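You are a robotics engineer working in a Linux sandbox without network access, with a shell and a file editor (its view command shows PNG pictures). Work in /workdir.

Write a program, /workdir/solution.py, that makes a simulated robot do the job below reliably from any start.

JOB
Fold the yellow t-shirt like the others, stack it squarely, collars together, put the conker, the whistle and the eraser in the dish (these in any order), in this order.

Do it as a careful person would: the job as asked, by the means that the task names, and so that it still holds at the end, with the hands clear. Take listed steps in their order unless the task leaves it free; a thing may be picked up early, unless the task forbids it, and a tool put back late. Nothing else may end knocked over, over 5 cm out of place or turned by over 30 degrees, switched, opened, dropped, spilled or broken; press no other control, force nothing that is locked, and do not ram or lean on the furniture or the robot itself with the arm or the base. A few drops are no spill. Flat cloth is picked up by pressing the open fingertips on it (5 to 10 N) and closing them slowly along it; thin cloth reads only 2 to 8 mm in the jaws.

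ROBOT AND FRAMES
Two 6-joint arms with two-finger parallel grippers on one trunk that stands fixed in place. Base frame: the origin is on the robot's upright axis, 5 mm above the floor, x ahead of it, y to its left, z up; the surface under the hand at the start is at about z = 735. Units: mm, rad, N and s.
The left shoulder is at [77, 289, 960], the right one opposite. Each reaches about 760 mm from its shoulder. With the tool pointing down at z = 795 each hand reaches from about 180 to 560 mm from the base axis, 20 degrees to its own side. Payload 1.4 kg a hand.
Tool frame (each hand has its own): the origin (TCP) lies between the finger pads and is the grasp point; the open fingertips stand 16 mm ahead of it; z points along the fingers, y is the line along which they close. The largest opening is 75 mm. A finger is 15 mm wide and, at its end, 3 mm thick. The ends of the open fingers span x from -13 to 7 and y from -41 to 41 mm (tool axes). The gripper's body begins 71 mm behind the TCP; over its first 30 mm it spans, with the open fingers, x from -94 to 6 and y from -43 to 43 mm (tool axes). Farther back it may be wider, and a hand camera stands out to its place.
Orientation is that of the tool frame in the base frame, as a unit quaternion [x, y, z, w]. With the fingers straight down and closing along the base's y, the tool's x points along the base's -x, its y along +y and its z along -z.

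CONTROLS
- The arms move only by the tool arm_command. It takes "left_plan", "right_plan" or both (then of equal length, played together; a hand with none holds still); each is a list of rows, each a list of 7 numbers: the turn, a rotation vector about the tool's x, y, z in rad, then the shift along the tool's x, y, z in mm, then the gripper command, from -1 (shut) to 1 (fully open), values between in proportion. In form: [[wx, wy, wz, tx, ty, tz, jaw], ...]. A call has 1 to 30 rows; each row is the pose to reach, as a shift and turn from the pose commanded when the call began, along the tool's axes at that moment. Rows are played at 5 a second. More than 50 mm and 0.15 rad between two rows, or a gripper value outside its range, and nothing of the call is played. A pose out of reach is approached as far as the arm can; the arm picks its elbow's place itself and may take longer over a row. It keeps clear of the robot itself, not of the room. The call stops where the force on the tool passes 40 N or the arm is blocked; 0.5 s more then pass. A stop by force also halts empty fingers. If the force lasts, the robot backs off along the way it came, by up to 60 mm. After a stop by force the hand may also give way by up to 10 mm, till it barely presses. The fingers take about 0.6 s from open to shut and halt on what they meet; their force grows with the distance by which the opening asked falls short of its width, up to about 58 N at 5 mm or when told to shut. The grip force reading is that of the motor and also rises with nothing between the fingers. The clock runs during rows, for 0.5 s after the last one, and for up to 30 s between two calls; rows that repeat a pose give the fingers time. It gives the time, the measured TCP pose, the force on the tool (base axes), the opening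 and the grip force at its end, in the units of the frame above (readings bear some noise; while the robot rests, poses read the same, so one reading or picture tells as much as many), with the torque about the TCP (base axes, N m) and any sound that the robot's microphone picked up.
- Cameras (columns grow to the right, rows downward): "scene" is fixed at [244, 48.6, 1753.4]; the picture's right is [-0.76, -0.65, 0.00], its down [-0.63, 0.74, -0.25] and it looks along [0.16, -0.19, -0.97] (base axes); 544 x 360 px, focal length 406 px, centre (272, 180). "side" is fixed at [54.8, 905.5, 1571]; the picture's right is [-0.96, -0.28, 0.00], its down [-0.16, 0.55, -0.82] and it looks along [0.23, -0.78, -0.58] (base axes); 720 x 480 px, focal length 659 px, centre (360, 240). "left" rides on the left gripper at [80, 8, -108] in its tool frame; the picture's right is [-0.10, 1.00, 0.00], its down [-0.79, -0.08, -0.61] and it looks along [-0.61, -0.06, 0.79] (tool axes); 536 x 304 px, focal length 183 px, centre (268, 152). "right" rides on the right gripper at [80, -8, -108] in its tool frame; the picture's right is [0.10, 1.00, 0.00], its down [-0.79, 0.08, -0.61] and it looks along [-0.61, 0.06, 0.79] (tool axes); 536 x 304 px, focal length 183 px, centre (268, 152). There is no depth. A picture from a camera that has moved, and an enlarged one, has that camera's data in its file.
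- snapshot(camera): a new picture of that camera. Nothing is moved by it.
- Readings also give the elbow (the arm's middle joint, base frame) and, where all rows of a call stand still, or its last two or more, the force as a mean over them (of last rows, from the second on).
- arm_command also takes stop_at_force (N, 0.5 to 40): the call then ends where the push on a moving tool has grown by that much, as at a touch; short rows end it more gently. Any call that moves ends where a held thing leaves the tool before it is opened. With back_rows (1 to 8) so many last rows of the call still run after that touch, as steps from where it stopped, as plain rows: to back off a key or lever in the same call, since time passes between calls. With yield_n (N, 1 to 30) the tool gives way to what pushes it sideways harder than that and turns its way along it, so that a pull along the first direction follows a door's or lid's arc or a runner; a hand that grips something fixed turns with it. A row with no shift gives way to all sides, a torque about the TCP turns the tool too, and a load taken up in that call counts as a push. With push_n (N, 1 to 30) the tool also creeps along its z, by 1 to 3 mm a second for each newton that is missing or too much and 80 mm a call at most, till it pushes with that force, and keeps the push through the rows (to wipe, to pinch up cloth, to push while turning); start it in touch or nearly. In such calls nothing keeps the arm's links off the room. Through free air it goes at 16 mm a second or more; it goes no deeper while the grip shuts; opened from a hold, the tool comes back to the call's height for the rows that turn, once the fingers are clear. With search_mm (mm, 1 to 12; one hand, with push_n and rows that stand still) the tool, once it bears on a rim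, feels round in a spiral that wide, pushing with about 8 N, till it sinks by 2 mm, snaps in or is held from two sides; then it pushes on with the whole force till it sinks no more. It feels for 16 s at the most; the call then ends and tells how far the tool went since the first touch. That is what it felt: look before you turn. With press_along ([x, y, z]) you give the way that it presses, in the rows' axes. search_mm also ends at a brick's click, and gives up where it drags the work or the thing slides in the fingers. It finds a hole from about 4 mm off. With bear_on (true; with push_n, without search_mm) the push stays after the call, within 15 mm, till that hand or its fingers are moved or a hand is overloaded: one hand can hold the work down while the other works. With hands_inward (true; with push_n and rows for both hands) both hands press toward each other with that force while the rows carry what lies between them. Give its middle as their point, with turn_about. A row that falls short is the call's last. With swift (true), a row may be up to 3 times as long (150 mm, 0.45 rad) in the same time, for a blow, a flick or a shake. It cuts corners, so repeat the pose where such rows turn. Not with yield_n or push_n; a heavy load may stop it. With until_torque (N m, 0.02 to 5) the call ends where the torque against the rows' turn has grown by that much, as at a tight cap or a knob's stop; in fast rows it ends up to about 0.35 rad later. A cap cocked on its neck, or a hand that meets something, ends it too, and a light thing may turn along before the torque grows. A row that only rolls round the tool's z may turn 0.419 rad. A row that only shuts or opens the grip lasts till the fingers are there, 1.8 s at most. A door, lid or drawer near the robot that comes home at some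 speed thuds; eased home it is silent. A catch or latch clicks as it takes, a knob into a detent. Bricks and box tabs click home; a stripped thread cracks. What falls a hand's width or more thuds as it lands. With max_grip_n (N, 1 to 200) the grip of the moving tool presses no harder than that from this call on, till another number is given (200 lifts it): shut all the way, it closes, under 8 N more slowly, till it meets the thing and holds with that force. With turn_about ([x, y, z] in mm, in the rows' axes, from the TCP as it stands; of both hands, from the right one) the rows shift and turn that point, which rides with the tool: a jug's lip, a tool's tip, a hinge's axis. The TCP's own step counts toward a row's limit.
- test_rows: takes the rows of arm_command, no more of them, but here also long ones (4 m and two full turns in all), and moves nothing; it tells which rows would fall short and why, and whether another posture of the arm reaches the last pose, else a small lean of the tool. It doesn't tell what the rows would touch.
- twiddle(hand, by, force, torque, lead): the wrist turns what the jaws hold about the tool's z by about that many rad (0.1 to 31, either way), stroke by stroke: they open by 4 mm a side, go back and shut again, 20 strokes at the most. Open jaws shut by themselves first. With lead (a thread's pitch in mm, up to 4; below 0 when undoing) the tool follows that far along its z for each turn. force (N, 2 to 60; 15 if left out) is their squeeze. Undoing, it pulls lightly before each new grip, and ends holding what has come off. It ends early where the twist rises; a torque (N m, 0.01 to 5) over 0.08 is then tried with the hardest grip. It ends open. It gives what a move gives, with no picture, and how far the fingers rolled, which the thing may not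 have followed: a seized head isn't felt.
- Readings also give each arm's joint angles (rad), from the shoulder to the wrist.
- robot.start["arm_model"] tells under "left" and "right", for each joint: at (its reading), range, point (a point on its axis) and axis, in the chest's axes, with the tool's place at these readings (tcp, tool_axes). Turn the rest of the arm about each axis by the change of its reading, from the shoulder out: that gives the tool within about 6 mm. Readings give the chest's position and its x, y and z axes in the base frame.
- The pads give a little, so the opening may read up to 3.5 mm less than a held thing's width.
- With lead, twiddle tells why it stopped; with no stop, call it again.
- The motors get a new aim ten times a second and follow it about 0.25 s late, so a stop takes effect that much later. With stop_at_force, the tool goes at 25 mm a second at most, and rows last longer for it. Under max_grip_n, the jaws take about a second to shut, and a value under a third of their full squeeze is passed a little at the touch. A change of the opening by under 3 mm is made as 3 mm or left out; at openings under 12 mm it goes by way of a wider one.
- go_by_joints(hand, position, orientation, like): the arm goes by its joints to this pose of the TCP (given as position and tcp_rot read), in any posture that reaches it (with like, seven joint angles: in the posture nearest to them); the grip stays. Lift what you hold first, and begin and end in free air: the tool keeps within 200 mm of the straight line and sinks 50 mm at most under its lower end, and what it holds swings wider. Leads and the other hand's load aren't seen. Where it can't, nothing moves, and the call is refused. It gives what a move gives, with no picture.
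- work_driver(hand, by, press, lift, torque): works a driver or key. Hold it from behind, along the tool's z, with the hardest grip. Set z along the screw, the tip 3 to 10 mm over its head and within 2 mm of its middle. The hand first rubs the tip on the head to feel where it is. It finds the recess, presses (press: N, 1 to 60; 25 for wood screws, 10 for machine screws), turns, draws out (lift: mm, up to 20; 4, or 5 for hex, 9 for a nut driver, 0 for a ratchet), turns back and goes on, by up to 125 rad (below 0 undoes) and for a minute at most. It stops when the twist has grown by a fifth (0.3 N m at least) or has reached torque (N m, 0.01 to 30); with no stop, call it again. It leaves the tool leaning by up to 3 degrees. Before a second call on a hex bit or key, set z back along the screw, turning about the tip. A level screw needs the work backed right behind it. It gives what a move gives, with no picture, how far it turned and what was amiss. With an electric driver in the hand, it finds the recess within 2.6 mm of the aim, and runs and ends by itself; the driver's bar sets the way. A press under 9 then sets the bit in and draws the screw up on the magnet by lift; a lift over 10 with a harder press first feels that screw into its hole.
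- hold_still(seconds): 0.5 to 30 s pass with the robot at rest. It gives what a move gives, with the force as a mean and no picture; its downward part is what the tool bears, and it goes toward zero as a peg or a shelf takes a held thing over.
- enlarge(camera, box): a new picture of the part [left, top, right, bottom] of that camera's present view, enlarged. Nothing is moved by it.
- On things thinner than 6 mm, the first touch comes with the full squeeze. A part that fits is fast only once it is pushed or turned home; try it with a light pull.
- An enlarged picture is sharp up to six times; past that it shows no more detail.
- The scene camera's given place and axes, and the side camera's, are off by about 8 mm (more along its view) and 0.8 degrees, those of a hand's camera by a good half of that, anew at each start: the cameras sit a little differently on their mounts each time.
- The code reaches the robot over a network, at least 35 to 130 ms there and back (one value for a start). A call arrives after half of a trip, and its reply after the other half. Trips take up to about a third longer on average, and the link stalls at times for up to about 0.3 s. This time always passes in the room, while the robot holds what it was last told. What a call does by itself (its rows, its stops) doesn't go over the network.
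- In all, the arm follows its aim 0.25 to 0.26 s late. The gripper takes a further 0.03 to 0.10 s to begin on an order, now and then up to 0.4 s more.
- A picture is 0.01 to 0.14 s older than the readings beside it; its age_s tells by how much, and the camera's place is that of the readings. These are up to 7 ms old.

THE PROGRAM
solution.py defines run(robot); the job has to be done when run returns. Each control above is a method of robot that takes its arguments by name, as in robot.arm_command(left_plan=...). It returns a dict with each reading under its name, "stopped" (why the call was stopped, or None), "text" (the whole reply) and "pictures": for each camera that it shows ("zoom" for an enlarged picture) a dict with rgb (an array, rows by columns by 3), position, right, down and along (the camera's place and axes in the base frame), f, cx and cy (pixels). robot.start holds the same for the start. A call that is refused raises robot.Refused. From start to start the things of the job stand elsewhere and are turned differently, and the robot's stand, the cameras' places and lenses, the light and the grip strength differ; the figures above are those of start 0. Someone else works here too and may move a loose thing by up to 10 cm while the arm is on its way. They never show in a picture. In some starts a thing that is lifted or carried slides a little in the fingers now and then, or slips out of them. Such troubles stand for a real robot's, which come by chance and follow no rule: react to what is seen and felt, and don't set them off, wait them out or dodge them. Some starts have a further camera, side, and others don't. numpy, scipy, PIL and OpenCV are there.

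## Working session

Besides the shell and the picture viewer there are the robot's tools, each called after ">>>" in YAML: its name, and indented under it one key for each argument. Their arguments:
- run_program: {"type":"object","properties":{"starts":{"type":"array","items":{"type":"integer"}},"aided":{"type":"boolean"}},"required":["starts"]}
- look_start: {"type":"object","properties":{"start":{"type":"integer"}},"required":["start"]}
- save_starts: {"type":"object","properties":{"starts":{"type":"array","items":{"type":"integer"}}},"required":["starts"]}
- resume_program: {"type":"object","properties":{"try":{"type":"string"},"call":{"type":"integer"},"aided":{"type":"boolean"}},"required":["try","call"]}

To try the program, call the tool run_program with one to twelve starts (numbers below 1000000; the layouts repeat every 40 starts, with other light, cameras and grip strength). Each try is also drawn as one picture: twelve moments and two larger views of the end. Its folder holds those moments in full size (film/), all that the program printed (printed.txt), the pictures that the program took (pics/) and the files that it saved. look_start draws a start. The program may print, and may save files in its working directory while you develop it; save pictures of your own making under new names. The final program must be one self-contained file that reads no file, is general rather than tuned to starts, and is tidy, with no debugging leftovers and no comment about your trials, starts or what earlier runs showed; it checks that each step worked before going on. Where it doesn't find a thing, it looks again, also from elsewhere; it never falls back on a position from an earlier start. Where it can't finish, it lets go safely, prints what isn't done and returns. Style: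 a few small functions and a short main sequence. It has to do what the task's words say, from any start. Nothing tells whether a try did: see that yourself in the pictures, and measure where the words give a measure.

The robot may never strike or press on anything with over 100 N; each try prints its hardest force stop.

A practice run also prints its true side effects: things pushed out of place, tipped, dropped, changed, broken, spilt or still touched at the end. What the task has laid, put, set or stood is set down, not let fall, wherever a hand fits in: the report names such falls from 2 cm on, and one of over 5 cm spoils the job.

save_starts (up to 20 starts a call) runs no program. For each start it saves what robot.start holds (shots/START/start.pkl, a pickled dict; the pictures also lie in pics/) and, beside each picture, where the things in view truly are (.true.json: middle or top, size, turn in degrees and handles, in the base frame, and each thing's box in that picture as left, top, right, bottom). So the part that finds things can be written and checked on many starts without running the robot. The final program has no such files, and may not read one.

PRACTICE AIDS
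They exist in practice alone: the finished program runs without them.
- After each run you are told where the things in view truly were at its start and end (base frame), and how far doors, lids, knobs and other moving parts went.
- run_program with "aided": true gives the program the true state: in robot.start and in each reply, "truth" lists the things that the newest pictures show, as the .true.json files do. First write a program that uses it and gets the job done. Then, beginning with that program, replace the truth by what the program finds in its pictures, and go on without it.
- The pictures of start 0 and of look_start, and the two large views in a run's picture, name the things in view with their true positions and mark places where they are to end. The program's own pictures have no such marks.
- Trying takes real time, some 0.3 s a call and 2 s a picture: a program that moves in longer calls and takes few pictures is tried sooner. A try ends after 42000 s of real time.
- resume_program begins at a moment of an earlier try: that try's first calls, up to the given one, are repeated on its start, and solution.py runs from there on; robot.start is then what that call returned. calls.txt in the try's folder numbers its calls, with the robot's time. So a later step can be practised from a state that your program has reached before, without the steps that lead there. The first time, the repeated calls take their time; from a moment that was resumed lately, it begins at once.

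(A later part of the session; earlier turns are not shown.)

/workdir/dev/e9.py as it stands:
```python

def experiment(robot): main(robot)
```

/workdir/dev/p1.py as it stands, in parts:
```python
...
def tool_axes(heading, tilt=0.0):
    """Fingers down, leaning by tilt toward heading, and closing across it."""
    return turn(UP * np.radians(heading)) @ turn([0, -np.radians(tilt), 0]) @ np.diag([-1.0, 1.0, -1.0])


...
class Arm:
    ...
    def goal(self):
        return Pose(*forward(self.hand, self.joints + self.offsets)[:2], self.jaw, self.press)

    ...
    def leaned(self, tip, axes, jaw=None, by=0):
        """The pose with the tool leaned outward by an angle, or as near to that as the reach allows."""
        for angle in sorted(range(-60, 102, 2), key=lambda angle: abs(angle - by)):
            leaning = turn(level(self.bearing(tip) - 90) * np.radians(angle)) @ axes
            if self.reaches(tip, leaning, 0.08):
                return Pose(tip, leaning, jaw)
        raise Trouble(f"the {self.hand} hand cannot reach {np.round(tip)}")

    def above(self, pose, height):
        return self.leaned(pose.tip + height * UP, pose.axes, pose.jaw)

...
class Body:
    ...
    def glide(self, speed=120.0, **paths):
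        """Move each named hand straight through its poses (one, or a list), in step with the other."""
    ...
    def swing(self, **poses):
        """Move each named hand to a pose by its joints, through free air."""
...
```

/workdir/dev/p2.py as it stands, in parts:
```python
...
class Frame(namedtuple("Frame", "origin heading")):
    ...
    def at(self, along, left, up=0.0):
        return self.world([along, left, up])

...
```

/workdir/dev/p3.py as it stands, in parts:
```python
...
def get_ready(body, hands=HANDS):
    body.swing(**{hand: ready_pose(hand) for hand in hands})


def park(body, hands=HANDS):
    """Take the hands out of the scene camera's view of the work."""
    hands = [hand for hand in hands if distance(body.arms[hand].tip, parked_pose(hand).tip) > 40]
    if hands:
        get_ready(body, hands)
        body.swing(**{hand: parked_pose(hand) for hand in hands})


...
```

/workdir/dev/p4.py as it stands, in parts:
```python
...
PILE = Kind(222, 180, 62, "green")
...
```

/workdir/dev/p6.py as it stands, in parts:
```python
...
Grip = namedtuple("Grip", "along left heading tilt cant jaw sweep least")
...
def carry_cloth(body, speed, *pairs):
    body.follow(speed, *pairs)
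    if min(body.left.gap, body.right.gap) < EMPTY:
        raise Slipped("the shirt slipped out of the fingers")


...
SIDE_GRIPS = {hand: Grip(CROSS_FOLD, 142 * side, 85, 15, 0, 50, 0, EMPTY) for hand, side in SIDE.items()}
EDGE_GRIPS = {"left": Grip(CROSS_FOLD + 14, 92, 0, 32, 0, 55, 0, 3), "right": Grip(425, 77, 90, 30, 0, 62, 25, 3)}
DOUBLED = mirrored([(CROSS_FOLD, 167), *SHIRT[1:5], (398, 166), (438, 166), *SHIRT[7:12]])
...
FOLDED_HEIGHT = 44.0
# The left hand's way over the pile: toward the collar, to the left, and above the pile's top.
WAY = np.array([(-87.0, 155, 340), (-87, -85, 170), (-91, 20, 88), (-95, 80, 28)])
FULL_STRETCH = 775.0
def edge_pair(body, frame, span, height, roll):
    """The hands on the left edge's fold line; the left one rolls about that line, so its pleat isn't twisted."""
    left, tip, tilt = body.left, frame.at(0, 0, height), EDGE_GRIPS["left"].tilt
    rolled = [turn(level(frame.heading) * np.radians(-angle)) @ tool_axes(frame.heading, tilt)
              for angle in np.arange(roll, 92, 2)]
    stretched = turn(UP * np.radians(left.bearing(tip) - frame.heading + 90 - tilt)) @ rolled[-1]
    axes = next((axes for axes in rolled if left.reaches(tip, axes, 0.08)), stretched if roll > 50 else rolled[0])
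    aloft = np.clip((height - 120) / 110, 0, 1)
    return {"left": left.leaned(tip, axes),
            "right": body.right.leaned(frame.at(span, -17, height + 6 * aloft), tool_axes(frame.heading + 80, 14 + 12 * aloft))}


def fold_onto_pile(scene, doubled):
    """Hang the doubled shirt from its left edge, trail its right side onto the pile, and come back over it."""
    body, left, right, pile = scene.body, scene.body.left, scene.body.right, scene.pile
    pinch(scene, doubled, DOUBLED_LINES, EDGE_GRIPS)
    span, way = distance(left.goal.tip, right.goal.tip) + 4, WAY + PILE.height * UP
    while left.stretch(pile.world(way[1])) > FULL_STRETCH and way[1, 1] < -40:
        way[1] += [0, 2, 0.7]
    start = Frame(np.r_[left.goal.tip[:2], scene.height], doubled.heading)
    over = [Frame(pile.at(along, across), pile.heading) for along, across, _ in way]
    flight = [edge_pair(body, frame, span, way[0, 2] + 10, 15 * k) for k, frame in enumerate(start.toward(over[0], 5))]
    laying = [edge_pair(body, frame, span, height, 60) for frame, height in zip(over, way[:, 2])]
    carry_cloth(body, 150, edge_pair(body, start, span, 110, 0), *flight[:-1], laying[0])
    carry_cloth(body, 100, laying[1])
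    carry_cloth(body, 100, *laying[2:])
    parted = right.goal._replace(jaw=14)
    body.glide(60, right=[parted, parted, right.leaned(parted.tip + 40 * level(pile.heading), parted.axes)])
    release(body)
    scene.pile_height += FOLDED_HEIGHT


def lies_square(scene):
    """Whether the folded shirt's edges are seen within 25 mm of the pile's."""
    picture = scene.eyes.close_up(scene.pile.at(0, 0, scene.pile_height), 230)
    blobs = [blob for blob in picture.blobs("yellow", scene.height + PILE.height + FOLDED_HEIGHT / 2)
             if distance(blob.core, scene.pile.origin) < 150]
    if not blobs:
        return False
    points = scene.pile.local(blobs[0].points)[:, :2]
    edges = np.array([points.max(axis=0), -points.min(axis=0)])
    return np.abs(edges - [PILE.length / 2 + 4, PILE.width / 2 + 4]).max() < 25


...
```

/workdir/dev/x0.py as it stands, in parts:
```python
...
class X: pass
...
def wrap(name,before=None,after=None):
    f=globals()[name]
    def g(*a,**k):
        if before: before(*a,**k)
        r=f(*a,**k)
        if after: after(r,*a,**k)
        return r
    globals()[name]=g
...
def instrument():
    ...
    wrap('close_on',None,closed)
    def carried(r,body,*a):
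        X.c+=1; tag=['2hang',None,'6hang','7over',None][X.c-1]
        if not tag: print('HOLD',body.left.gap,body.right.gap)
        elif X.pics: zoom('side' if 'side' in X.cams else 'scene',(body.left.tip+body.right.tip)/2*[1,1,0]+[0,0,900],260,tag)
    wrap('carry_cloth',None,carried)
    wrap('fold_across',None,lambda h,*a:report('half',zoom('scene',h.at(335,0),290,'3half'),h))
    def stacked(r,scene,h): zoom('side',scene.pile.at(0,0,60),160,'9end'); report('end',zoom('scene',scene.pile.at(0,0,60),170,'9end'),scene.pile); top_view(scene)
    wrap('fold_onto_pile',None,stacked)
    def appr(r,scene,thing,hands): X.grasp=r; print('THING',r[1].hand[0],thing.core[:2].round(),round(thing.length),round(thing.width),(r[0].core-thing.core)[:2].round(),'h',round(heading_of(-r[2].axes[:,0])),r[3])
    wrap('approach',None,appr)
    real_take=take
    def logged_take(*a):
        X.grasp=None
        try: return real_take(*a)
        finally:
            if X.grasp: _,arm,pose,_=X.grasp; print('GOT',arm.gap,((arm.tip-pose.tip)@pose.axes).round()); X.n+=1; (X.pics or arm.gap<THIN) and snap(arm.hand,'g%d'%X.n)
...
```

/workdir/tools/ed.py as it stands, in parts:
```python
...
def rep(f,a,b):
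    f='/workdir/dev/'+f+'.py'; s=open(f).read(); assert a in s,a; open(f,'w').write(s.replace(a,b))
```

```bash
cd /workdir && cat dev/p2.py dev/p3.py
```

```text
# ---------------------------------------------------------------- pictures

class Frame(namedtuple("Frame", "origin heading")):
    """A level frame: along its heading, to the left of it, and up."""

    def at(self, along, left, up=0.0):
        return self.world([along, left, up])

    def world(self, points):
        return self.origin + points @ turn(UP * np.radians(self.heading)).T

    def local(self, points):
        return (points - self.origin) @ turn(UP * np.radians(self.heading))

    def toward(self, other, count):
        return list(map(Frame, np.linspace(self.origin, other.origin, count), np.linspace(self.heading, other.heading, count)))


Blob = namedtuple("Blob", "frame length width points core")

# Tests on log(red / green), log(blue / green) and log(green), each taken against the table top's.
COLOURS = {
    "table": lambda r, b, v: (abs(r) < 0.055) & (abs(b) < 0.06),
    "yellow": lambda r, b, v: (abs(r - 0.21) < 0.13) & (b < -0.33),
    "print": lambda r, b, v: (r > 0.5) & (b < -0.12),
    "green": lambda r, b, v: (r < -0.03) & (r > -0.3) & (b < -0.15),
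    "dish": lambda r, b, v: (r < -0.2) & (abs(b + 0.03) < 0.09),
    "warm": lambda r, b, v: (r > 0.27) & (b > -0.3),
}


def grown(mask, by):
    return cv2.dilate(mask.astype(np.uint8), np.ones((2 * by + 1, 2 * by + 1), np.uint8)) > 0


def shrunk(mask, by):
    return ~grown(~mask, by)


def thinned(points, step):
    return np.unique(np.round(points / step), axis=0) * step


def log_colour(rgb):
    red, green, blue = np.log(cv2.GaussianBlur(np.float32(rgb), (0, 0), 0.8) + 2).transpose(2, 0, 1)
    return np.dstack([red - green, blue - green, green])


def table_colour(rgb):
    """The table top's colour in this camera, told from the greys by its distance to the shirt's yellow."""
    colour = log_colour(rgb).reshape(-1, 3)
    r, b, _ = colour.T
    yellow = (b < -0.29) & (abs(r - 0.1) < 0.12)
    expected = np.median(r[yellow]) - 0.2 if yellow.sum() > 300 else -0.1
    table = (abs(r - expected) < 0.06) & (abs(b - 0.05) < 0.1)
    return np.median(colour[table], axis=0) if table.sum() > 300 else np.array([-0.1, 0.05, 4.9])


class Picture(namedtuple("Picture", "camera joints rgb colour position axes focal centre")):
    """A picture and its camera; the columns of axes are the picture's right, down and depth."""

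    def mask(self, name):
        return COLOURS[name](*self.colour.transpose(2, 0, 1))

    def moved(self, error):
        return self._replace(position=self.position + self.axes @ error[:3], axes=self.axes @ turn(error[3:]))

    def project(self, points):
        seen = (points - self.position) @ self.axes
        return self.centre + self.focal * seen[..., :2] / np.maximum(seen[..., 2:], 1e-3)

    def cast(self, pixels, height):
        """The points at this height that show at the pixels."""
        rays = np.c_[(pixels - self.centre) / self.focal, np.ones(len(pixels))] @ self.axes.T
        return self.position + rays * (height - self.position[2]) / np.minimum(rays[:, 2:], -1e-3)

    def sample(self, image, points):
        """The image's values at a grid of points; zero where they are out of view."""
        pixels = np.float32(np.clip(self.project(points) - 0.5, -9, 9999))
        return cv2.remap(np.float32(image), pixels, None, cv2.INTER_LINEAR)

    def blobs(self, name, height):
        """The patches of a colour, as they would lie at this height, the largest first."""
        patches = cv2.findContours(np.uint8(shrunk(grown(self.mask(name), 1), 1)), cv2.RETR_EXTERNAL, cv2.CHAIN_APPROX_NONE)[0]
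        for patch in sorted(patches, key=cv2.contourArea, reverse=True)[:40]:
            inside = cv2.drawContours(np.zeros(self.rgb.shape[:2], np.uint8), [patch], 0, 1, -1)
            points = self.cast(np.argwhere(inside)[:, ::-1] + 0.5, height)
            depth = cv2.distanceTransform(inside, cv2.DIST_L2, 5)[inside > 0]
            middle, (length, width), angle = cv2.minAreaRect(np.float32(points[:, :2]))
            heading = (angle + 90 * (length < width) + 90) % 180 - 90
            yield Blob(Frame(np.r_[middle, height], heading), max(length, width), min(length, width),
                       points, np.average(points, axis=0, weights=depth**4))

    def border(self, inner, outer):
        """Pixels, to a fraction, where the colour is halfway between two neighbouring regions."""
        image = cv2.GaussianBlur(np.float32(self.rgb), (0, 0), 0.7)
        masks = [shrunk(self.mask(name), 1) for name in (inner, outer)]
        one, other = (cv2.GaussianBlur(image * mask[..., None], (0, 0), 2)
                      / (cv2.GaussianBlur(np.float32(mask), (0, 0), 2)[..., None] + 1e-9) for mask in masks)
        side = ((image - (one + other) / 2) * (one - other)).sum(-1)
        near = (grown(masks[0], 5) & grown(masks[1], 5))[:-1, :-1]
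        here, found = side[:-1, :-1], []
        for beside, step in ((side[:-1, 1:], (1, 0)), (side[1:, :-1], (0, 1))):
            crossing = near & (here * beside < 0)
            part = here[crossing] / (here - beside)[crossing]
            found.append(np.argwhere(crossing)[:, ::-1] + 0.5 + np.outer(part, step))
        return np.vstack(found)


class Eyes:
    """Takes pictures, and corrects their cameras' places by what has been learnt of their errors."""

    def __init__(self, body):
        self.body = body
        self.errors = {camera: np.zeros(6) for camera in ("scene", *HANDS)}
        self.table = {}

    def take(self, camera, box=None):
        robot, arm = self.body.robot, self.body.arms.get(camera)
        data = (robot.enlarge(camera=camera, box=box)["pictures"]["zoom"] if box
                else robot.snapshot(camera=camera)["pictures"][camera])
        if camera not in self.table:
            self.table[camera] = table_colour(data["rgb"])
        axes = Rotation.from_matrix(np.transpose([data["right"], data["down"], data["along"]])).as_matrix()
        return Picture(camera, arm and arm.measured, data["rgb"], log_colour(data["rgb"]) - self.table[camera],
                       np.array(data["position"], float), axes, data["f"], np.array([data["cx"], data["cy"]]))

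    def corrected(self, picture):
        if picture.camera in HANDS:
            read_tip, read_axes, _ = forward(picture.camera, picture.joints)
            tip, axes, _ = forward(picture.camera, picture.joints + self.body.arms[picture.camera].offsets)
            twist = axes @ read_axes.T
            picture = picture._replace(position=tip + twist @ (picture.position - read_tip), axes=twist @ picture.axes)
        return picture.moved(self.errors[picture.camera])

    def look(self, camera, box=None):
        return self.corrected(self.take(camera, box))

    def close_up(self, point, reach):
        """An enlarged picture from the scene camera of what lies within reach of a point."""
        wide = self.look("scene")
        pixels = np.clip(wide.project(point + reach * np.array([level(a) for a in range(0, 360, 20)])), 0, wide.rgb.shape[1::-1])
        return self.look("scene", np.int32([*pixels.min(axis=0), *pixels.max(axis=0)]).tolist())


class Chart:
    """A level grid round a frame's origin, on which pictures are laid out as seen from above."""

    def __init__(self, frame, reach_along, reach_left, step):
        self.frame, self.step, self.corner = frame, step, -np.array([reach_along, reach_left])
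        along, left = np.meshgrid(np.arange(-reach_along, reach_along, step), np.arange(-reach_left, reach_left, step))
        self.points = frame.world(np.dstack([along, left, np.zeros_like(along)]))

    def share(self, picture, name):
        return picture.sample(picture.mask(name), self.points)

    def cells(self, points):
        cells = (self.frame.local(points)[..., :2] - self.corner) / self.step
        return np.int32(np.clip(cells, 0, np.array(self.points.shape[1::-1]) - 1))

    def places(self, cells):
        """The base-frame points of cells given as (column, row)."""
        flat = self.corner + np.reshape(cells, (-1, 2)) * self.step
        return self.frame.world(np.c_[flat, np.zeros(len(flat))])


# ---------------------------------------------------------------- the spread shirt as a gauge

def mirrored(half):
    return np.vstack([half, np.array(half)[::-1] * [1, -1]])


def dotted(outline, height):
    corners = np.c_[outline, np.full(len(outline), height)]
    return np.vstack([np.linspace(a, b, int(np.linalg.norm(b - a)) + 1, endpoint=False)
                      for a, b in zip(corners, np.roll(corners, -1, axis=0))])


# The shirt's pattern from the middle of its hem: toward the collar, and to the left.
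SHIRT = mirrored([(0, 166.5), (264, 167), (247.5, 204), (337, 260), (347, 254), (400, 163), (409, 143),
                  (440, 65), (453, 54), (443, 45), (438, 30), (436, 10)])
APPLE = mirrored([(289 + 44.7 * np.sin(a), 18 + 27 * np.cos(a)) for a in np.radians(range(-130, 131, 10))])
SHIRT_LINES = {("yellow", "table"): dotted(SHIRT, 2.5), ("print", "yellow"): dotted(APPLE, 3.5)}
FINGER_ENDS = np.array([[1.5, -38.8, 0], [1.5, 38.8, 0]])  # of the open hand, from the fingertips' middle
TABLE_HEIGHT = 740.0  # roughly


def spot_shirt(pictures):
    """Roughly where the spread shirt lies, or None."""
    chart = Chart(Frame(np.array([550.0, 200.0, TABLE_HEIGHT]), 0.0), 600, 750, 5.0)
    evidence = np.clip(sum(chart.share(p, "yellow") - chart.share(p, "table") for p in pictures), -1, 1)
    matches = []
    for heading in range(-40, 41, 2):
        hem = Frame(-225 * level(heading), heading)
        inside = cv2.fillPoly(np.zeros((140, 140), np.float32), [np.int32(hem.world(dotted(SHIRT, 0))[:, :2] / 5 + 70.5)], 1)
        _, score, _, cell = cv2.minMaxLoc(cv2.matchTemplate(evidence, 2 * inside - grown(inside, 6), cv2.TM_CCORR))
        matches.append((score / inside.sum(), heading, chart.places(np.add(cell, 70))[0] + hem.origin))
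    score, heading, origin = max(matches, key=lambda match: match[0])
    return Frame(origin, heading) if score > 0.35 else None


def linearised(function, values):
    result = function(values)
    return result, np.array([function(values + nudge) - result for nudge in 1e-4 * np.eye(len(values))]) / 1e-4


def register(picture, shirt):
    """Where the camera must be for the shirt's lines to fall on those seen: (position, axes, covariance)."""
    lines = [(picture.border(*colours), shirt.world(dots)) for colours, dots in SHIRT_LINES.items()]
    error, prior = np.zeros(6), np.diag(np.repeat([30.0, 0.1], 3) ** -2)
    for scale in (20, 20, 12, 8, 5, 3, 2, 1, 1, 1):
        camera, normal, gradient = picture.moved(error), prior.copy(), prior @ error
        for seen, dots in lines:
            pixels = camera.project(dots)
            distance, nearest = cKDTree(pixels).query(seen)
            seen, nearest = seen[distance < 4 * scale + 4], nearest[distance < 4 * scale + 4]
            across = (pixels[nearest] - pixels[nearest - 1])[:, ::-1] * [1, -1]
            across /= np.linalg.norm(across, axis=1, keepdims=True) + 1e-9
            miss, slopes = linearised(lambda e: ((picture.moved(e).project(dots[nearest]) - seen) * across).sum(1), error)
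            weighted = slopes * 0.1 / (scale**2 + miss**2)
            normal += weighted @ slopes.T
            gradient += weighted @ miss
        error -= np.linalg.solve(normal, gradient)
    camera = picture.moved(error)
    return shirt.local(camera.position), turn(-UP * np.radians(shirt.heading)) @ camera.axes, np.linalg.inv(normal)


def finger_ends(picture):
    tip, axes, _ = forward(picture.camera, picture.joints)
    return tip + FINGER_ENDS @ axes.T


def see_finger_ends(pictures):
    """The pixels of the open fingers' ends: the tops of what is dark in all of one hand's pictures."""
    light, found = np.max([picture.rgb[..., 1] for picture in pictures], axis=0), []
    for column, row in np.int32(pictures[0].project(finger_ends(pictures[0]))):
        patch = cv2.resize(light[row - 22:row + 28, column - 22:column + 22], None, fx=4, fy=4)
        dark = np.uint8(patch < 0.6 * np.percentile(patch, 3) + 0.4 * np.median(patch))
        _, labels, sizes, _ = cv2.connectedComponentsWithStats(dark)
        rows, columns = np.nonzero(labels == 1 + np.argmax(sizes[1:, 4]))
        found.append([column - 22 + (columns[rows < rows.min() + 6].mean() + 0.5) / 4, row - 22 + rows.min() / 4])
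    return np.array(found)


def adjust(eyes, shirt, views):
    """Fit the shirt's place, the joints' offsets and the cameras' errors to the registered views."""
    arms = eyes.body.arms
    play = np.diag(np.repeat([1.5, 0.004], 3) ** 2)
    whiteners = [np.linalg.inv(np.linalg.cholesky(spread + play * (p.camera in HANDS))) for p, _, _, spread in views]
    own = [[view[0] for view in views if view[0].camera == hand] for hand in HANDS]
    fingers = [(pictures[-1], see_finger_ends(pictures)) for pictures in own if len(pictures) > 3]
    usual = {hand: forward(hand, inverse(hand, MOUNT[hand] + [320, 0, -100], tool_axes(0)))[2] for hand in HANDS}

    def adopt(values):
        eyes.errors = dict(zip(("scene", *HANDS), values[4:22].reshape(3, 6)))
        arms["left"].offsets, arms["right"].offsets = values[22:].reshape(2, 6)
        return Frame(values[:3], np.degrees(values[3]))

    def misfit(values):
        place = adopt(values)
        parts = [[(place.origin[2] - TABLE_HEIGHT) / 12]]
        parts += [error / np.repeat([8, 0.014], 3) * (1 + (camera in HANDS)) for camera, error in eyes.errors.items()]
        parts += [usual[hand] @ arm.offsets / np.repeat([5, 0.05], 3) for hand, arm in arms.items()]
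        parts += [(p.moved(eyes.errors[p.camera]).project(finger_ends(p)) - seen).ravel() for p, seen in fingers]
        for (picture, position, axes, _), whitener in zip(views, whiteners):
            camera = eyes.corrected(picture)
            parts.append(whitener @ np.r_[(place.world(position) - camera.position) @ camera.axes,
                                          turn_of(camera.axes.T @ turn(UP * values[3]) @ axes)])
        return np.concatenate(parts)

    guess = np.concatenate([shirt.origin, [np.radians(shirt.heading)], *eyes.errors.values(),
                            *(arm.offsets for arm in arms.values())])
    for tolerance in (30, 5, 3, 3):
        miss, slopes = linearised(misfit, guess)
        weighted = slopes / (1 + (miss / tolerance) ** 2)
        guess = guess - np.linalg.solve(weighted @ slopes.T, weighted @ miss)
    return adopt(guess)


def fit_outline(points, outlines, frame):
    """Shift and turn the frame till its dotted outlines lie on the points: (how many agree, frame)."""
    dots, along = np.vstack(outlines), np.vstack([line - np.roll(line, 1, axis=0) for line in outlines])
    tree, normals = cKDTree(dots[:, :2]), np.cross(along, UP) / np.linalg.norm(along, axis=1, keepdims=True)
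    for scale in (30, 30, 20, 12, 8, 5, 3, 3):
        local = frame.local(points)
        apart, nearest = tree.query(local[:, :2])
        miss = ((local - dots[nearest]) * normals[nearest]).sum(1)
        slopes = np.c_[normals[nearest, :2], np.cross(local, normals[nearest])[:, 2]].T
        weighted = slopes / (1 + (apart / scale) ** 2) ** 2
        ahead, left, angle = np.linalg.solve(weighted @ slopes.T + np.diag([1, 1, 1e4]), weighted @ miss)
        frame = Frame(frame.at(ahead, left), frame.heading + np.degrees(angle))
    return np.sum(apart < 6), frame


def relocate(pictures, lines, frame):
    """Where a pattern lies that is expected near this frame; None if too little of it is seen."""
    points = np.vstack([picture.cast(picture.border(*colours), frame.origin[2] + dots[0, 2])
                        for picture in pictures for colours, dots in lines.items()])
    dots = frame.world(np.vstack(list(lines.values())))
    points = thinned(points[cKDTree(dots).query(points)[0] < 110], 3)
    agreeing, frame = max((fit_outline(points, list(lines.values()), Frame(frame.at(*shift), frame.heading))
                           for shift in product((0, -60, 60), repeat=2)), key=lambda fit: fit[0])
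    return frame if agreeing > len(dots) / 12 else None


# ---------------------------------------------------------------- getting ready

def ready_pose(hand):
    return Pose(np.array([370.0, 330.0 * SIDE[hand], 995.0]), tool_axes(5 * SIDE[hand], 20))


def parked_pose(hand):
    return Pose(np.array([130.0, 620.0 * SIDE[hand], 995.0]), tool_axes(78 * SIDE[hand], 20))


def get_ready(body, hands=HANDS):
    body.swing(**{hand: ready_pose(hand) for hand in hands})


def park(body, hands=HANDS):
    """Take the hands out of the scene camera's view of the work."""
    hands = [hand for hand in hands if distance(body.arms[hand].tip, parked_pose(hand).tip) > 40]
    if hands:
        get_ready(body, hands)
        body.swing(**{hand: parked_pose(hand) for hand in hands})


def look_round(eyes, hands):
    """Pictures of the table from the hands, each held high at three places."""
    body = eyes.body
    for hand in hands:
        get_ready(body, [hand])
        for bearing in np.array([0, -25, -50]) * SIDE[hand]:
            tip = MOUNT[hand] + 380 * level(bearing) - 20 * UP
            body.swing(**{hand: body.arms[hand].leaned(tip, tool_axes(bearing, -15), OPEN)})
            yield eyes.look(hand)
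        park(body, [hand])


# Views of the spread shirt: the fingertips in its frame, then the tool's heading and tilt.
GAUGE_VIEWS = {
    "left": [(250, 0, 200, 0, 0), (120, 0, 150, 0, -15), (250, -100, 150, -30, 20),
             (330, -94, 60, 0, 40), (215, 0, 60, -60, 20), (215, 0, 60, 60, 0)],
    "right": [(100, -250, 200, 45, 20), (150, -330, 120, 0, 0), (150, -330, 120, 120, 0),
              (100, -250, 120, 70, 10), (215, -190, 90, 45, 40), (60, -110, 90, 75, 40)],
}


def calibrate(body, eyes):
    """Find the shirt, and learn from it how the arms and the cameras are off."""
    park(body)
    picture = eyes.take("scene")
    shirt = spot_shirt([picture]) or spot_shirt([picture, *look_round(eyes, HANDS)])
    if not shirt:
        raise Trouble("no spread yellow t-shirt is to be seen")
    views = [(picture, *register(picture, shirt))]
    for hand, arm in body.arms.items():
        get_ready(body, [hand])
        for count, (*place, heading, tilt) in enumerate(GAUGE_VIEWS[hand]):
            body.glide(240, **{hand: arm.leaned(shirt.at(*place), tool_axes(heading, tilt), OPEN)})
            picture = eyes.take(hand)
            views.append((picture, *register(picture, shirt)))
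            if count % 3 == 2:
                shirt = adjust(eyes, shirt, views)
        park(body, [hand])
    return shirt
```

```bash
cd /workdir && cat dev/p4.py dev/p5.py; cat tools/ed.py
```

```text
# ---------------------------------------------------------------- what else is on the table

def rectangle(length, width):
    return mirrored([(-length / 2, width / 2), (length / 2, width / 2)])


Kind = namedtuple("Kind", "length width height colour")
PILE = Kind(222, 180, 62, "green")
DISH = Kind(125, 105, 28, "dish")
DISH_LINES = {("dish", "table"): dotted(rectangle(DISH.length, DISH.width), DISH.height - 2)}
DISH_FLOOR = 4.0
THING_COUNT = 3
THING_HEIGHT = 22.0
GRASP_HEIGHT = 4.0
TRUNK_FRONT = 172.0


class Scene:
    """What has been seen on the table: the pile, the dish and the small things."""

    def __init__(self, robot):
        self.body = Body(robot)
        self.eyes = Eyes(self.body)
        self.height, self.pile_height = TABLE_HEIGHT, PILE.height
        self.pile = self.dish = None
        self.things = []

    def find(self, picture, kind):
        """The frame, on the table, of the pile or the dish; None if the picture doesn't show it whole."""
        for blob in picture.blobs(kind.colour, self.height + 0.85 * kind.height):
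            if abs(blob.length / kind.length - 1) < 0.13 and abs(blob.width / kind.width - 1) < 0.13:
                return Frame(blob.frame.at(0, 0, -0.85 * kind.height), blob.frame.heading)
        return None

    def find_things(self, picture):
        """The brown, red and pink patches that lie in the dish, or near it with table all round them."""
        ground = picture.mask("table") | picture.mask("dish")
        ring = 38 * np.array([[level(angle) for angle in range(0, 360, 10)]])
        near = [blob for blob in picture.blobs("warm", self.height + THING_HEIGHT / 2)
                if blob.width > 12 and blob.length > 20 and distance(blob.core, self.dish.origin) < 480]
        return [blob._replace(points=thinned(blob.points, 4)) for blob in near
                if self.in_dish(blob) or blob.length < 105 and picture.sample(ground, blob.core + ring).mean() > 0.25]

    def in_dish(self, thing):
        return np.all(np.abs(self.dish.local(thing.core)[:2]) < [DISH.length / 2, DISH.width / 2])

    def loose(self):
        return [thing for thing in self.things if not self.in_dish(thing)]

    def note(self, picture):
        self.pile = self.find(picture, PILE) or self.pile
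        self.dish = self.find(picture, DISH) or self.dish
        return self.pile and self.dish

    def survey(self, expected=0):
        """Look over the table; from the hands too if the pile, the dish or so many loose things aren't seen."""
        park(self.body)
        if not any(map(self.note, chain([self.eyes.look("scene")], look_round(self.eyes, HANDS[::-1])))):
            raise Trouble("the pile or the dish is not to be seen")
        park(self.body)
        close = self.eyes.close_up(self.dish.origin + [60, 130, 0], 330)
        self.note(close)
        self.things = []
        for picture in chain([close], look_round(self.eyes, HANDS[::-1])):
            self.things += [thing for thing in self.find_things(picture)
                            if all(distance(thing.core, known.core) > 25 for known in self.things)]
            if len(self.loose()) >= expected or len(self.things) >= THING_COUNT:
                break
        park(self.body)

    def obstacles(self):
        """Points on top of what a hand must not touch."""
        top = np.array(list(product(np.linspace(-0.5, 0.5, 13), np.linspace(-0.5, 0.5, 11), [1])))
        pile = self.pile.world(top * [PILE.length + 20, PILE.width + 30, self.pile_height])
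        dish = self.dish.world(dotted(rectangle(DISH.length - 6, DISH.width - 6), DISH.height)[::5])
        return np.vstack([pile, dish, *(thing.points + THING_HEIGHT / 2 * UP for thing in self.things)])


class Floor(Chart):
    """How far each place on the table is from its edge, and from all on it but the small things and the shirt."""

    def __init__(self, scene, shirt):
        super().__init__(Frame(np.array([500.0, 50.0, scene.height]), 0.0), 400, 550, 2.0)
        free = np.uint8(self.share(scene.eyes.look("scene"), "table") > 0.5)
        cv2.fillPoly(free, [self.cells(shirt.world(dotted(SHIRT, 0)))], 1)
        for thing in scene.things:
            cv2.circle(free, self.cells(thing.frame.origin).tolist(), 15, 1, -1)
        self.room = self.step * cv2.distanceTransform(np.uint8(shrunk(grown(free, 4), 4)), cv2.DIST_L2, 5)

    def room_at(self, points):
        column, row = self.cells(points).T
        return self.room[row, column]


def clearance(pose, obstacles, held=()):
    """How far the hand, and the points it holds, keep from the trunk, the obstacles and all under them."""
    half = pose.jaw / 2
    one_side = [(-2, half, -4, 6), (-8, half + 4, -25, 10), (-22, half + 12, -55, 20),
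                (-84, 15, -102, 18), (-84, 45, -102, 18), (-48, 45, -102, 18), (-12, 45, -102, 18)]
    balls = np.array([*one_side, *np.multiply(one_side, [1, -1, 1, 1]), (*BOOM, 30), *((*point, 1) for point in held)])
    centres = pose.tip + balls[:, :3] @ pose.axes.T
    apart = centres[:, None] - obstacles
    apart[..., 2] = np.maximum(apart[..., 2], 0)
    return (np.minimum(np.sqrt((apart**2).sum(axis=2).min(axis=1)), centres[:, 0] - TRUNK_FRONT) - balls[:, 3]).min()


def best(options, otherwise):
    """The choice with the highest merit, of (merit, choice) pairs."""
    if not options:
        raise Trouble(otherwise)
    return max(options, key=lambda option: option[0])[1]


def lowest(axes):
    """How far over a surface the fingertips must stay for the hand's camera to clear it."""
    return max(46 - (axes @ BOOM)[2], 0)


def let_go(scene):
    """Lower what the hands hold, open them and lift them clear."""
    body = scene.body
    holding = [arm for arm in body.arms.values() if arm.jaw == 0 and arm.gap > EMPTY]
    if holding:
        near_pile = any(arm.gap < THIN and distance(arm.tip[:2], scene.pile.origin[:2]) < 280 for arm in holding)
        height = scene.height + 10 + near_pile * scene.pile_height
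        with suppress(Trouble):
            body.glide(80, **{arm.hand: arm.above(arm.goal, min(height + lowest(arm.goal.axes) - arm.tip[2], 0))
                              for arm in holding})
    for hand, arm in body.arms.items():
        with suppress(Trouble):
            body.glide(**{hand: [arm.goal._replace(jaw=min(arm.gap + 15, OPEN), press=0.0)] * 2})
    with suppress(Trouble):
        body.glide(**{hand: arm.above(arm.goal, np.clip(950 - arm.tip[2], 0, 130)) for hand, arm in body.arms.items()})


# ---------------------------------------------------------------- moving the small things

def plan_grasp(scene, thing, hands):
    """The arm, pose and tilt for taking a thing at its thickest place."""
    obstacles, options = scene.obstacles(), []
    for hand, heading in product(hands, thing.frame.heading + np.arange(0, 360, 15)):
        arm, frame = scene.body.arms[hand], Frame(thing.core, heading)
        along, across, _ = frame.local(thing.points).T
        band = across[abs(along) < abs(along).min() + 9]
        tip = frame.at(-2, (band.max() + band.min()) / 2, GRASP_HEIGHT - THING_HEIGHT / 2)
        for tilt, spare in product((0, 10, -10, 20, -20, 30, 37), (36, 20)):
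            pose = Pose(tip, tool_axes(heading, tilt), min(np.ptp(band) + spare, OPEN))
            if arm.reaches(tip, pose.axes, 0.12):
                awkward = np.ptp(band) / 3 + np.ptp(across) / 6 + abs(tilt) / 10 + abs(arm.solve(tip, pose.axes)[5])
                options.append((min(clearance(pose, obstacles), 10) + spare / 5 - awkward, (arm, pose, tilt)))
    return best(options, "a small thing is out of reach")


def approach(scene, thing, hands):
    """Bring a hand over a thing and look at it from there: (the thing as now seen, arm, grasp, tilt)."""
    body = scene.body
    arm, pose, tilt = plan_grasp(scene, thing, hands)
    get_ready(body, [arm.hand])
    for _ in range(3):
        body.swing(**{arm.hand: arm.above(pose, 140)})
        body.glide(**{arm.hand: arm.above(pose, 55)})
        apart = [(distance(other.core, thing.core), other) for other in scene.find_things(scene.eyes.look(arm.hand))]
        thing = best([(-gap, other) for gap, other in apart if gap < 25], "a small thing is no longer where it was")
        hovering, (_, pose, tilt) = pose, plan_grasp(scene, thing, [arm.hand])
        if np.linalg.norm(turn_of(pose.axes @ hovering.axes.T)) < 0.8:
            break
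        body.glide(**{arm.hand: arm.above(hovering, 140)})
    else:
        body.swing(**{arm.hand: arm.above(pose, 140)})
    return thing, arm, pose, tilt


def take(scene, thing, hands):
    """Grasp a thing: (arm, tilt, the thing's points in the tool's axes)."""
    scene.things = [other for other in scene.things if other is not thing]
    thing, arm, pose, tilt = approach(scene, thing, hands)
    shut = pose._replace(jaw=0)
    scene.body.glide(80, **{arm.hand: [arm.above(pose, 40), pose, pose, shut, shut]})
    if arm.gap < THIN:
        raise Trouble("the fingers missed a small thing")
    return arm, tilt, (thinned(thing.points, 6) - pose.tip) @ pose.axes


def plan_setting(scene, arm, tilt, held, spots):
    """The pose that sets what is held on one of the spots, given as (point, merit), where there is room."""
    middle = (held.min(axis=0) + held.max(axis=0)) / 2
    obstacles, options = scene.obstacles(), []
    spots = sorted(((point, merit + min([65, *(distance(point, other.core) for other in scene.things)]) / 2)
                    for point, merit in spots), key=lambda spot: spot[1])
    for (point, merit), angle, more in product(spots[-20:], range(0, 360, 15), (0, 12, -12, 24)):
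        axes = tool_axes(scene.dish.heading + angle, tilt + more)
        pose = Pose(point - axes @ middle * [1, 1, 0] + GRASP_HEIGHT * UP, axes, arm.gap + 10)
        if tilt + more < 38 and arm.reaches(pose.tip, axes, 0.12):
            awkward = abs(more) / 6 + np.ptp(held @ axes.T @ level(scene.dish.heading + 90)) / 3
            options.append((min(clearance(pose, obstacles, held), 8) + merit - awkward, pose))
    return best(options, "no place for a small thing is in reach")


def carry_over(scene, arm, end, held):
    """Carry what is held to above a pose, no higher than needed to clear all that is on the way."""
    obstacles = scene.obstacles()
    tips, joints = np.linspace(arm.goal.tip, end.tip, 16), np.linspace(arm.joints, arm.solve(end.tip, end.axes), 16)
    way = [Pose(np.r_[tip[:2], end.tip[2]], forward(arm.hand, own + arm.offsets)[1], 0) for tip, own in zip(tips, joints)]
    for height in (40, 60, 85, 110, 135):
        raised = [arm.above(pose, height) for pose in way]
        if min(clearance(pose._replace(jaw=arm.gap), obstacles, held) for pose in raised) > 14:
            break
    scene.body.glide(100, **{arm.hand: raised})
    if arm.gap < THIN / 2:
        raise Slipped("a small thing slipped out of the fingers")


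def set_down(body, arm, pose):
    shut = pose._replace(jaw=0)
    body.glide(70, **{arm.hand: [arm.above(shut, 36), shut, shut._replace(press=1.5), pose, pose, pose, arm.above(pose, 50)]})
    body.glide(**{arm.hand: arm.above(pose, 140)})


def dish_spots(dish, thing):
    """Places in the dish: the long things lie side by side at one end, the round one at the other."""
    dish = Frame(dish.origin, dish.heading % 180)
    slots = [(-21, -19), (-21, 19)] if thing.length > 1.4 * thing.width else [(31, 0)]
    return [(dish.at(along + ahead, left + aside, DISH_FLOOR), -np.hypot(ahead, aside) / 3)
            for (along, left), ahead, aside in product(slots, (-4, 0, 4), (-4, 0, 4))]


def put_in_dish(scene, thing):
    """Carry a thing over the dish, see from there where the dish is, and set the thing into it."""
    arms = scene.body.arms
    hands = [hand for hand in HANDS if arms[hand].stretch(scene.dish.origin) < 520]
    arm, tilt, held = take(scene, thing, hands)
    pose = plan_setting(scene, arm, tilt, held, dish_spots(scene.dish, thing))
    for _ in range(3):
        carry_over(scene, arm, pose, held)
        was, scene.dish = scene.dish, relocate([scene.eyes.look(arm.hand)], DISH_LINES, scene.dish) or scene.dish
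        shift = scene.dish.world(was.local(pose.tip)) - pose.tip
        moved = np.linalg.norm(shift) > 35  # less is taken for the cameras' error, and split between them
        pose = arm.leaned(pose.tip + (shift if moved else shift / 2), pose.axes, pose.jaw)
        if not moved:
            break
    set_down(scene.body, arm, pose)


def put_aside(scene, thing, places):
    """Move a thing to one of the places, given as (point, merit)."""
    arm, tilt, held = take(scene, thing, HANDS)
    pose = plan_setting(scene, arm, tilt, held, [place for place in places if arm.stretch(place[0]) < 560])
    carry_over(scene, arm, pose, held)
    set_down(scene.body, arm, pose)


def attempt(scene, action, *arguments):
    """Try a move of a small thing, and tell whether it worked."""
    try:
        action(scene, *arguments)
        return True
    except Trouble as trouble:
        print("Trying again, as", trouble)
        let_go(scene)
        return False


def fill_dish(scene):
    """Put the small things in the dish one by one, looking anew after each."""
    placed = 0
    for count in range(12):
        scene.survey(THING_COUNT - placed)
        loose = sorted(scene.loose(), key=lambda thing: distance(thing.core, scene.dish.origin))
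        if not loose:
            break
        placed += attempt(scene, put_in_dish, loose[(count - placed) % len(loose)])
    if scene.loose() or max(placed, len(scene.things)) < THING_COUNT:
        raise Trouble("not all of them are seen to lie in it")
def sub(f,a,b,new):
    f='/workdir/dev/'+f+'.py'; s=open(f).read(); i=s.index(a); j=s.index(b,i) if b else len(s); open(f,'w').write(s[:i]+new+s[j:])
def rep(f,a,b):
    f='/workdir/dev/'+f+'.py'; s=open(f).read(); assert a in s,a; open(f,'w').write(s.replace(a,b))
```

```bash
cd /workdir && cp dev/p6.py dev/old_p6_before_merge.txt && python3 - <<'E'
import sys; sys.path.insert(0,'tools')
from ed import *
rep('p6','Grip(425, 77, 90, 30, 0, 62, 25, 3)','Grip(424, 77, 90, 30, 5, 65, 26, 3)')
rep('p6','WAY = np.array([(-87.0, 155, 340), (-87, -85, 170), (-91, 20, 88), (-95, 80, 28)])','WAY = np.array([(-81.0, 149, 340), (-81, -91, 170), (-85, 14, 88), (-89, 74, 28)])')
rep('p6','''    return {"left": left.leaned(tip, axes),
            "right": body.right.leaned(frame.at(span, -17, height + 6 * aloft), tool_axes(frame.heading + 80, 14 + 12 * aloft))}
''','''    shoulder = frame.at(span, -23, height - 10 * aloft)
    return {"left": left.leaned(tip, axes),
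            "right": body.right.leaned(shoulder, tool_axes(frame.heading + 80, 14 + 12 * aloft))}
''')
rep('p6','right.goal.tip) + 4, WAY','right.goal.tip) + 10, WAY')
rep('p6','''    carry_cloth(body, 150, edge_pair(body, start, span, 110, 0), *flight[:-1], laying[0])
    carry_cloth(body, 100, laying[1])
''','''    carry_cloth(body, 150, *(edge_pair(body, start, span, height, 0) for height in (110, 230)), *flight)
    carry_cloth(body, 60, *laying[:1] * 3)
    carry_cloth(body, 100, laying[1])
''')
rep('p6','parted.tip + 40 * level','parted.tip + 34 * level')
rep('p6','''def lies_square(scene):''','''def pat_flat(scene):
    """Press the folded shirt's bulging side down with the right fingertips."""
    body, arm, pile, path = scene.body, scene.body.right, scene.pile, []
    for along in (-75, -25, 30):
        pose = arm.leaned(pile.at(along, -28, PILE.height + FOLDED_HEIGHT / 2), tool_axes(pile.heading, 30), 60)
        path += [arm.above(pose, 45), pose, pose._replace(press=3), pose, arm.above(pose, 45)]
    get_ready(body, ["right"])
    body.swing(right=arm.above(path[0], 60))
    body.glide(100, right=[*path, arm.above(path[-1], 60)])
    park(body)


def lies_square(scene):''')
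rep('p6','''        fold_onto_pile(scene, doubled)
''','''        fold_onto_pile(scene, doubled)
        pat_flat(scene)
''')
rep('x0',"tag=['2hang',None,'6hang','7over',None][X.c-1]","tag=['2hang',None,'6hang','6b','7over',None][X.c-1]")
rep('x0',"wrap('fold_onto_pile',None,stacked)","wrap('pat_flat',None,stacked)")
rep('x0',"def stacked(r,scene,h):","def stacked(r,scene):")
E
./mk.sh dev/e9.py; tools/dry.sh "Not done"; cat tools/sum.sh tools/st.sh tools/corn.py tools/top.py; cat dev/keys.py | cut -c1-300; cat dev/p[1-6].py | wc; cat dev/p[1-6].py | awk 'length>120{print NR": "length}'
```

```text
#!/bin/bash
cd /workdir; for d in $(ls -d runs/$1_start* | sort -V); do echo -n "== ${d##*start} "; grep -v -E "^None|^CAL|^  File|^    |^Traceback|^THING|^PLAN|^SHOULDER|^FAR 0.0|${2:-XXX}" $d/out.txt | uniq | sed -E 's/ +/ /g; s/\. / /g; s/\.\]/]/g; s/, /,/g; s/PINCH (.)[a-z]*/P\1/; s/SHIRT //; s/ corners / /; s/ size None//; s/open //' | cut -c1-190 | tr '\n' '|'; echo; done
#!/bin/bash
cd /workdir; for d in $(ls -d runs/$1_start* | sort -V); do echo -n "== ${d##*start} "; grep -v -E "^CAL|^SHIRT|^PLAN|^SEEN|^THING|^GOT|^FINAL|^None|^PINCH.* (85|5.|6.|7.|80) [0-9]*$" $d/out.txt | sed -E 's/ +/ /g; s/\. / /g; s/\.\]/]/g; s/, /,/g; s/\.0//g; s/PINCH (.)[a-z]*/P\1/; s/ST //; s/\[\[/[/; s/\]\]/]/' | cut -c1-150 | tr '\n' '|'; grep -E "^SHIRT (end|pat)" $d/out.txt | grep -o "top [0-9]*" | tr '\n' ' ';  grep -E "^SHIRT half" $d/out.txt | python3 -c "
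import sys,re
for l in sys.stdin: print(str(eval(re.findall(r'corners (\[\[.*\]\])',l)[0])[:3]).replace(' ',''),end='')"; echo; done
"""true end corners of the shirt in the true top shirt's frame"""
import sys,glob,pickle,re,numpy as np
sys.path[:0]=['/workdir/tools']
from truth import *
EXTRA={2:dict(centre=[645,-206,799],yaw=-92)}
for d in sorted(glob.glob(f'/workdir/runs/{sys.argv[1]}_start*'),key=lambda d:int(d.split('start')[1])):
    n=int(d.split('start')[1])
    try: t=[t for t in pickle.load(open(d+('/pat.pkl' if glob.glob(d+'/pat.pkl') else '/end.pkl'),'rb')) if t['name']=='yellow t-shirt'][0]
    except Exception: continue
    g=None
    for f in glob.glob(f'/workdir/runs/*_start{n}/*.pkl')+glob.glob(f'/workdir/runs/*_start{n%40}/*.pkl'):
        try: g=g or next((t for t in pickle.load(open(f,'rb')) if t['name']=='folded green t-shirt'),None)
        except Exception: pass
    g=g or truth(n%40).get('folded green t-shirt') or EXTRA.get(n)
    if not g: print(n,'?'); continue
    a=np.radians(g['yaw']+90); R=np.array([[np.cos(a),-np.sin(a),0],[np.sin(a),np.cos(a),0],[0,0,1]]); o=np.array(g['centre'])+[0,0,10.5]
    L=lambda p:((np.array(p)-o)@R).round().astype(int).tolist()
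    fin=re.findall('FINAL.*',open(d+'/out.txt').read())
    print(n,str(L(t['corners'])).replace(' ',''),'neck',L(t['neck'])[:2],'mid',L(t['centre'])[:2],'top',round(t['top_z']-o[2]),t['lies_open'],re.sub(r'\.| (?= )','',fin[-1]) if fin else '')
print(g)
"""rectified end pictures: tools/top.py RUN out.png [strip]"""
import sys,glob,pickle,cv2,json,numpy as np,re
sys.path[:0]=['/workdir/tools']
from truth import *
ims=[]
for d in sorted(glob.glob(f'/workdir/runs/{sys.argv[1]}_start*'),key=lambda d:int(d.split('start')[1])):
    try: im=cv2.imread(d+'/x_top.png'); im.shape
    except AttributeError: continue
    cv2.putText(im,d.split('start')[1],(4,18),0,.6,(255,255,255),2); ims.append(im)
n=6
while len(ims)%n: ims.append(ims[0]*0)
cv2.imwrite(sys.argv[2],np.vstack([np.hstack(ims[i:i+n]) for i in range(0,len(ims),n)]))
KEYS={333.4: 47, 249.5: 44, 244.0: 0, 288.2: 1, 217.4: 2, 300.8: 3, 880.2: 4, 328.1: 5, 138.5: 6, 161.8: 7, 324.4: 8, 100.5: 9, 109.5: 10, 656.5: 11, 410.4: 12, 225.0: 13, 35.1: 14, 336.0: 15, 305.8: 16, 794.6: 17, 877.0: 18, 222.1: 19, 204.7: 41, 277.3: 42, 298.3: 46, 203.3: 49, 343.9: 52, 248.8: 5
def start_id(robot):
    p=robot.start['pictures'].get('scene') or robot.snapshot(camera='scene')['pictures']['scene']
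    return KEYS.get(float(p['position'][0]))
   1187    6923   58431
294: 127
362: 127
420: 129
473: 125
497: 122
849: 122
861: 126
```

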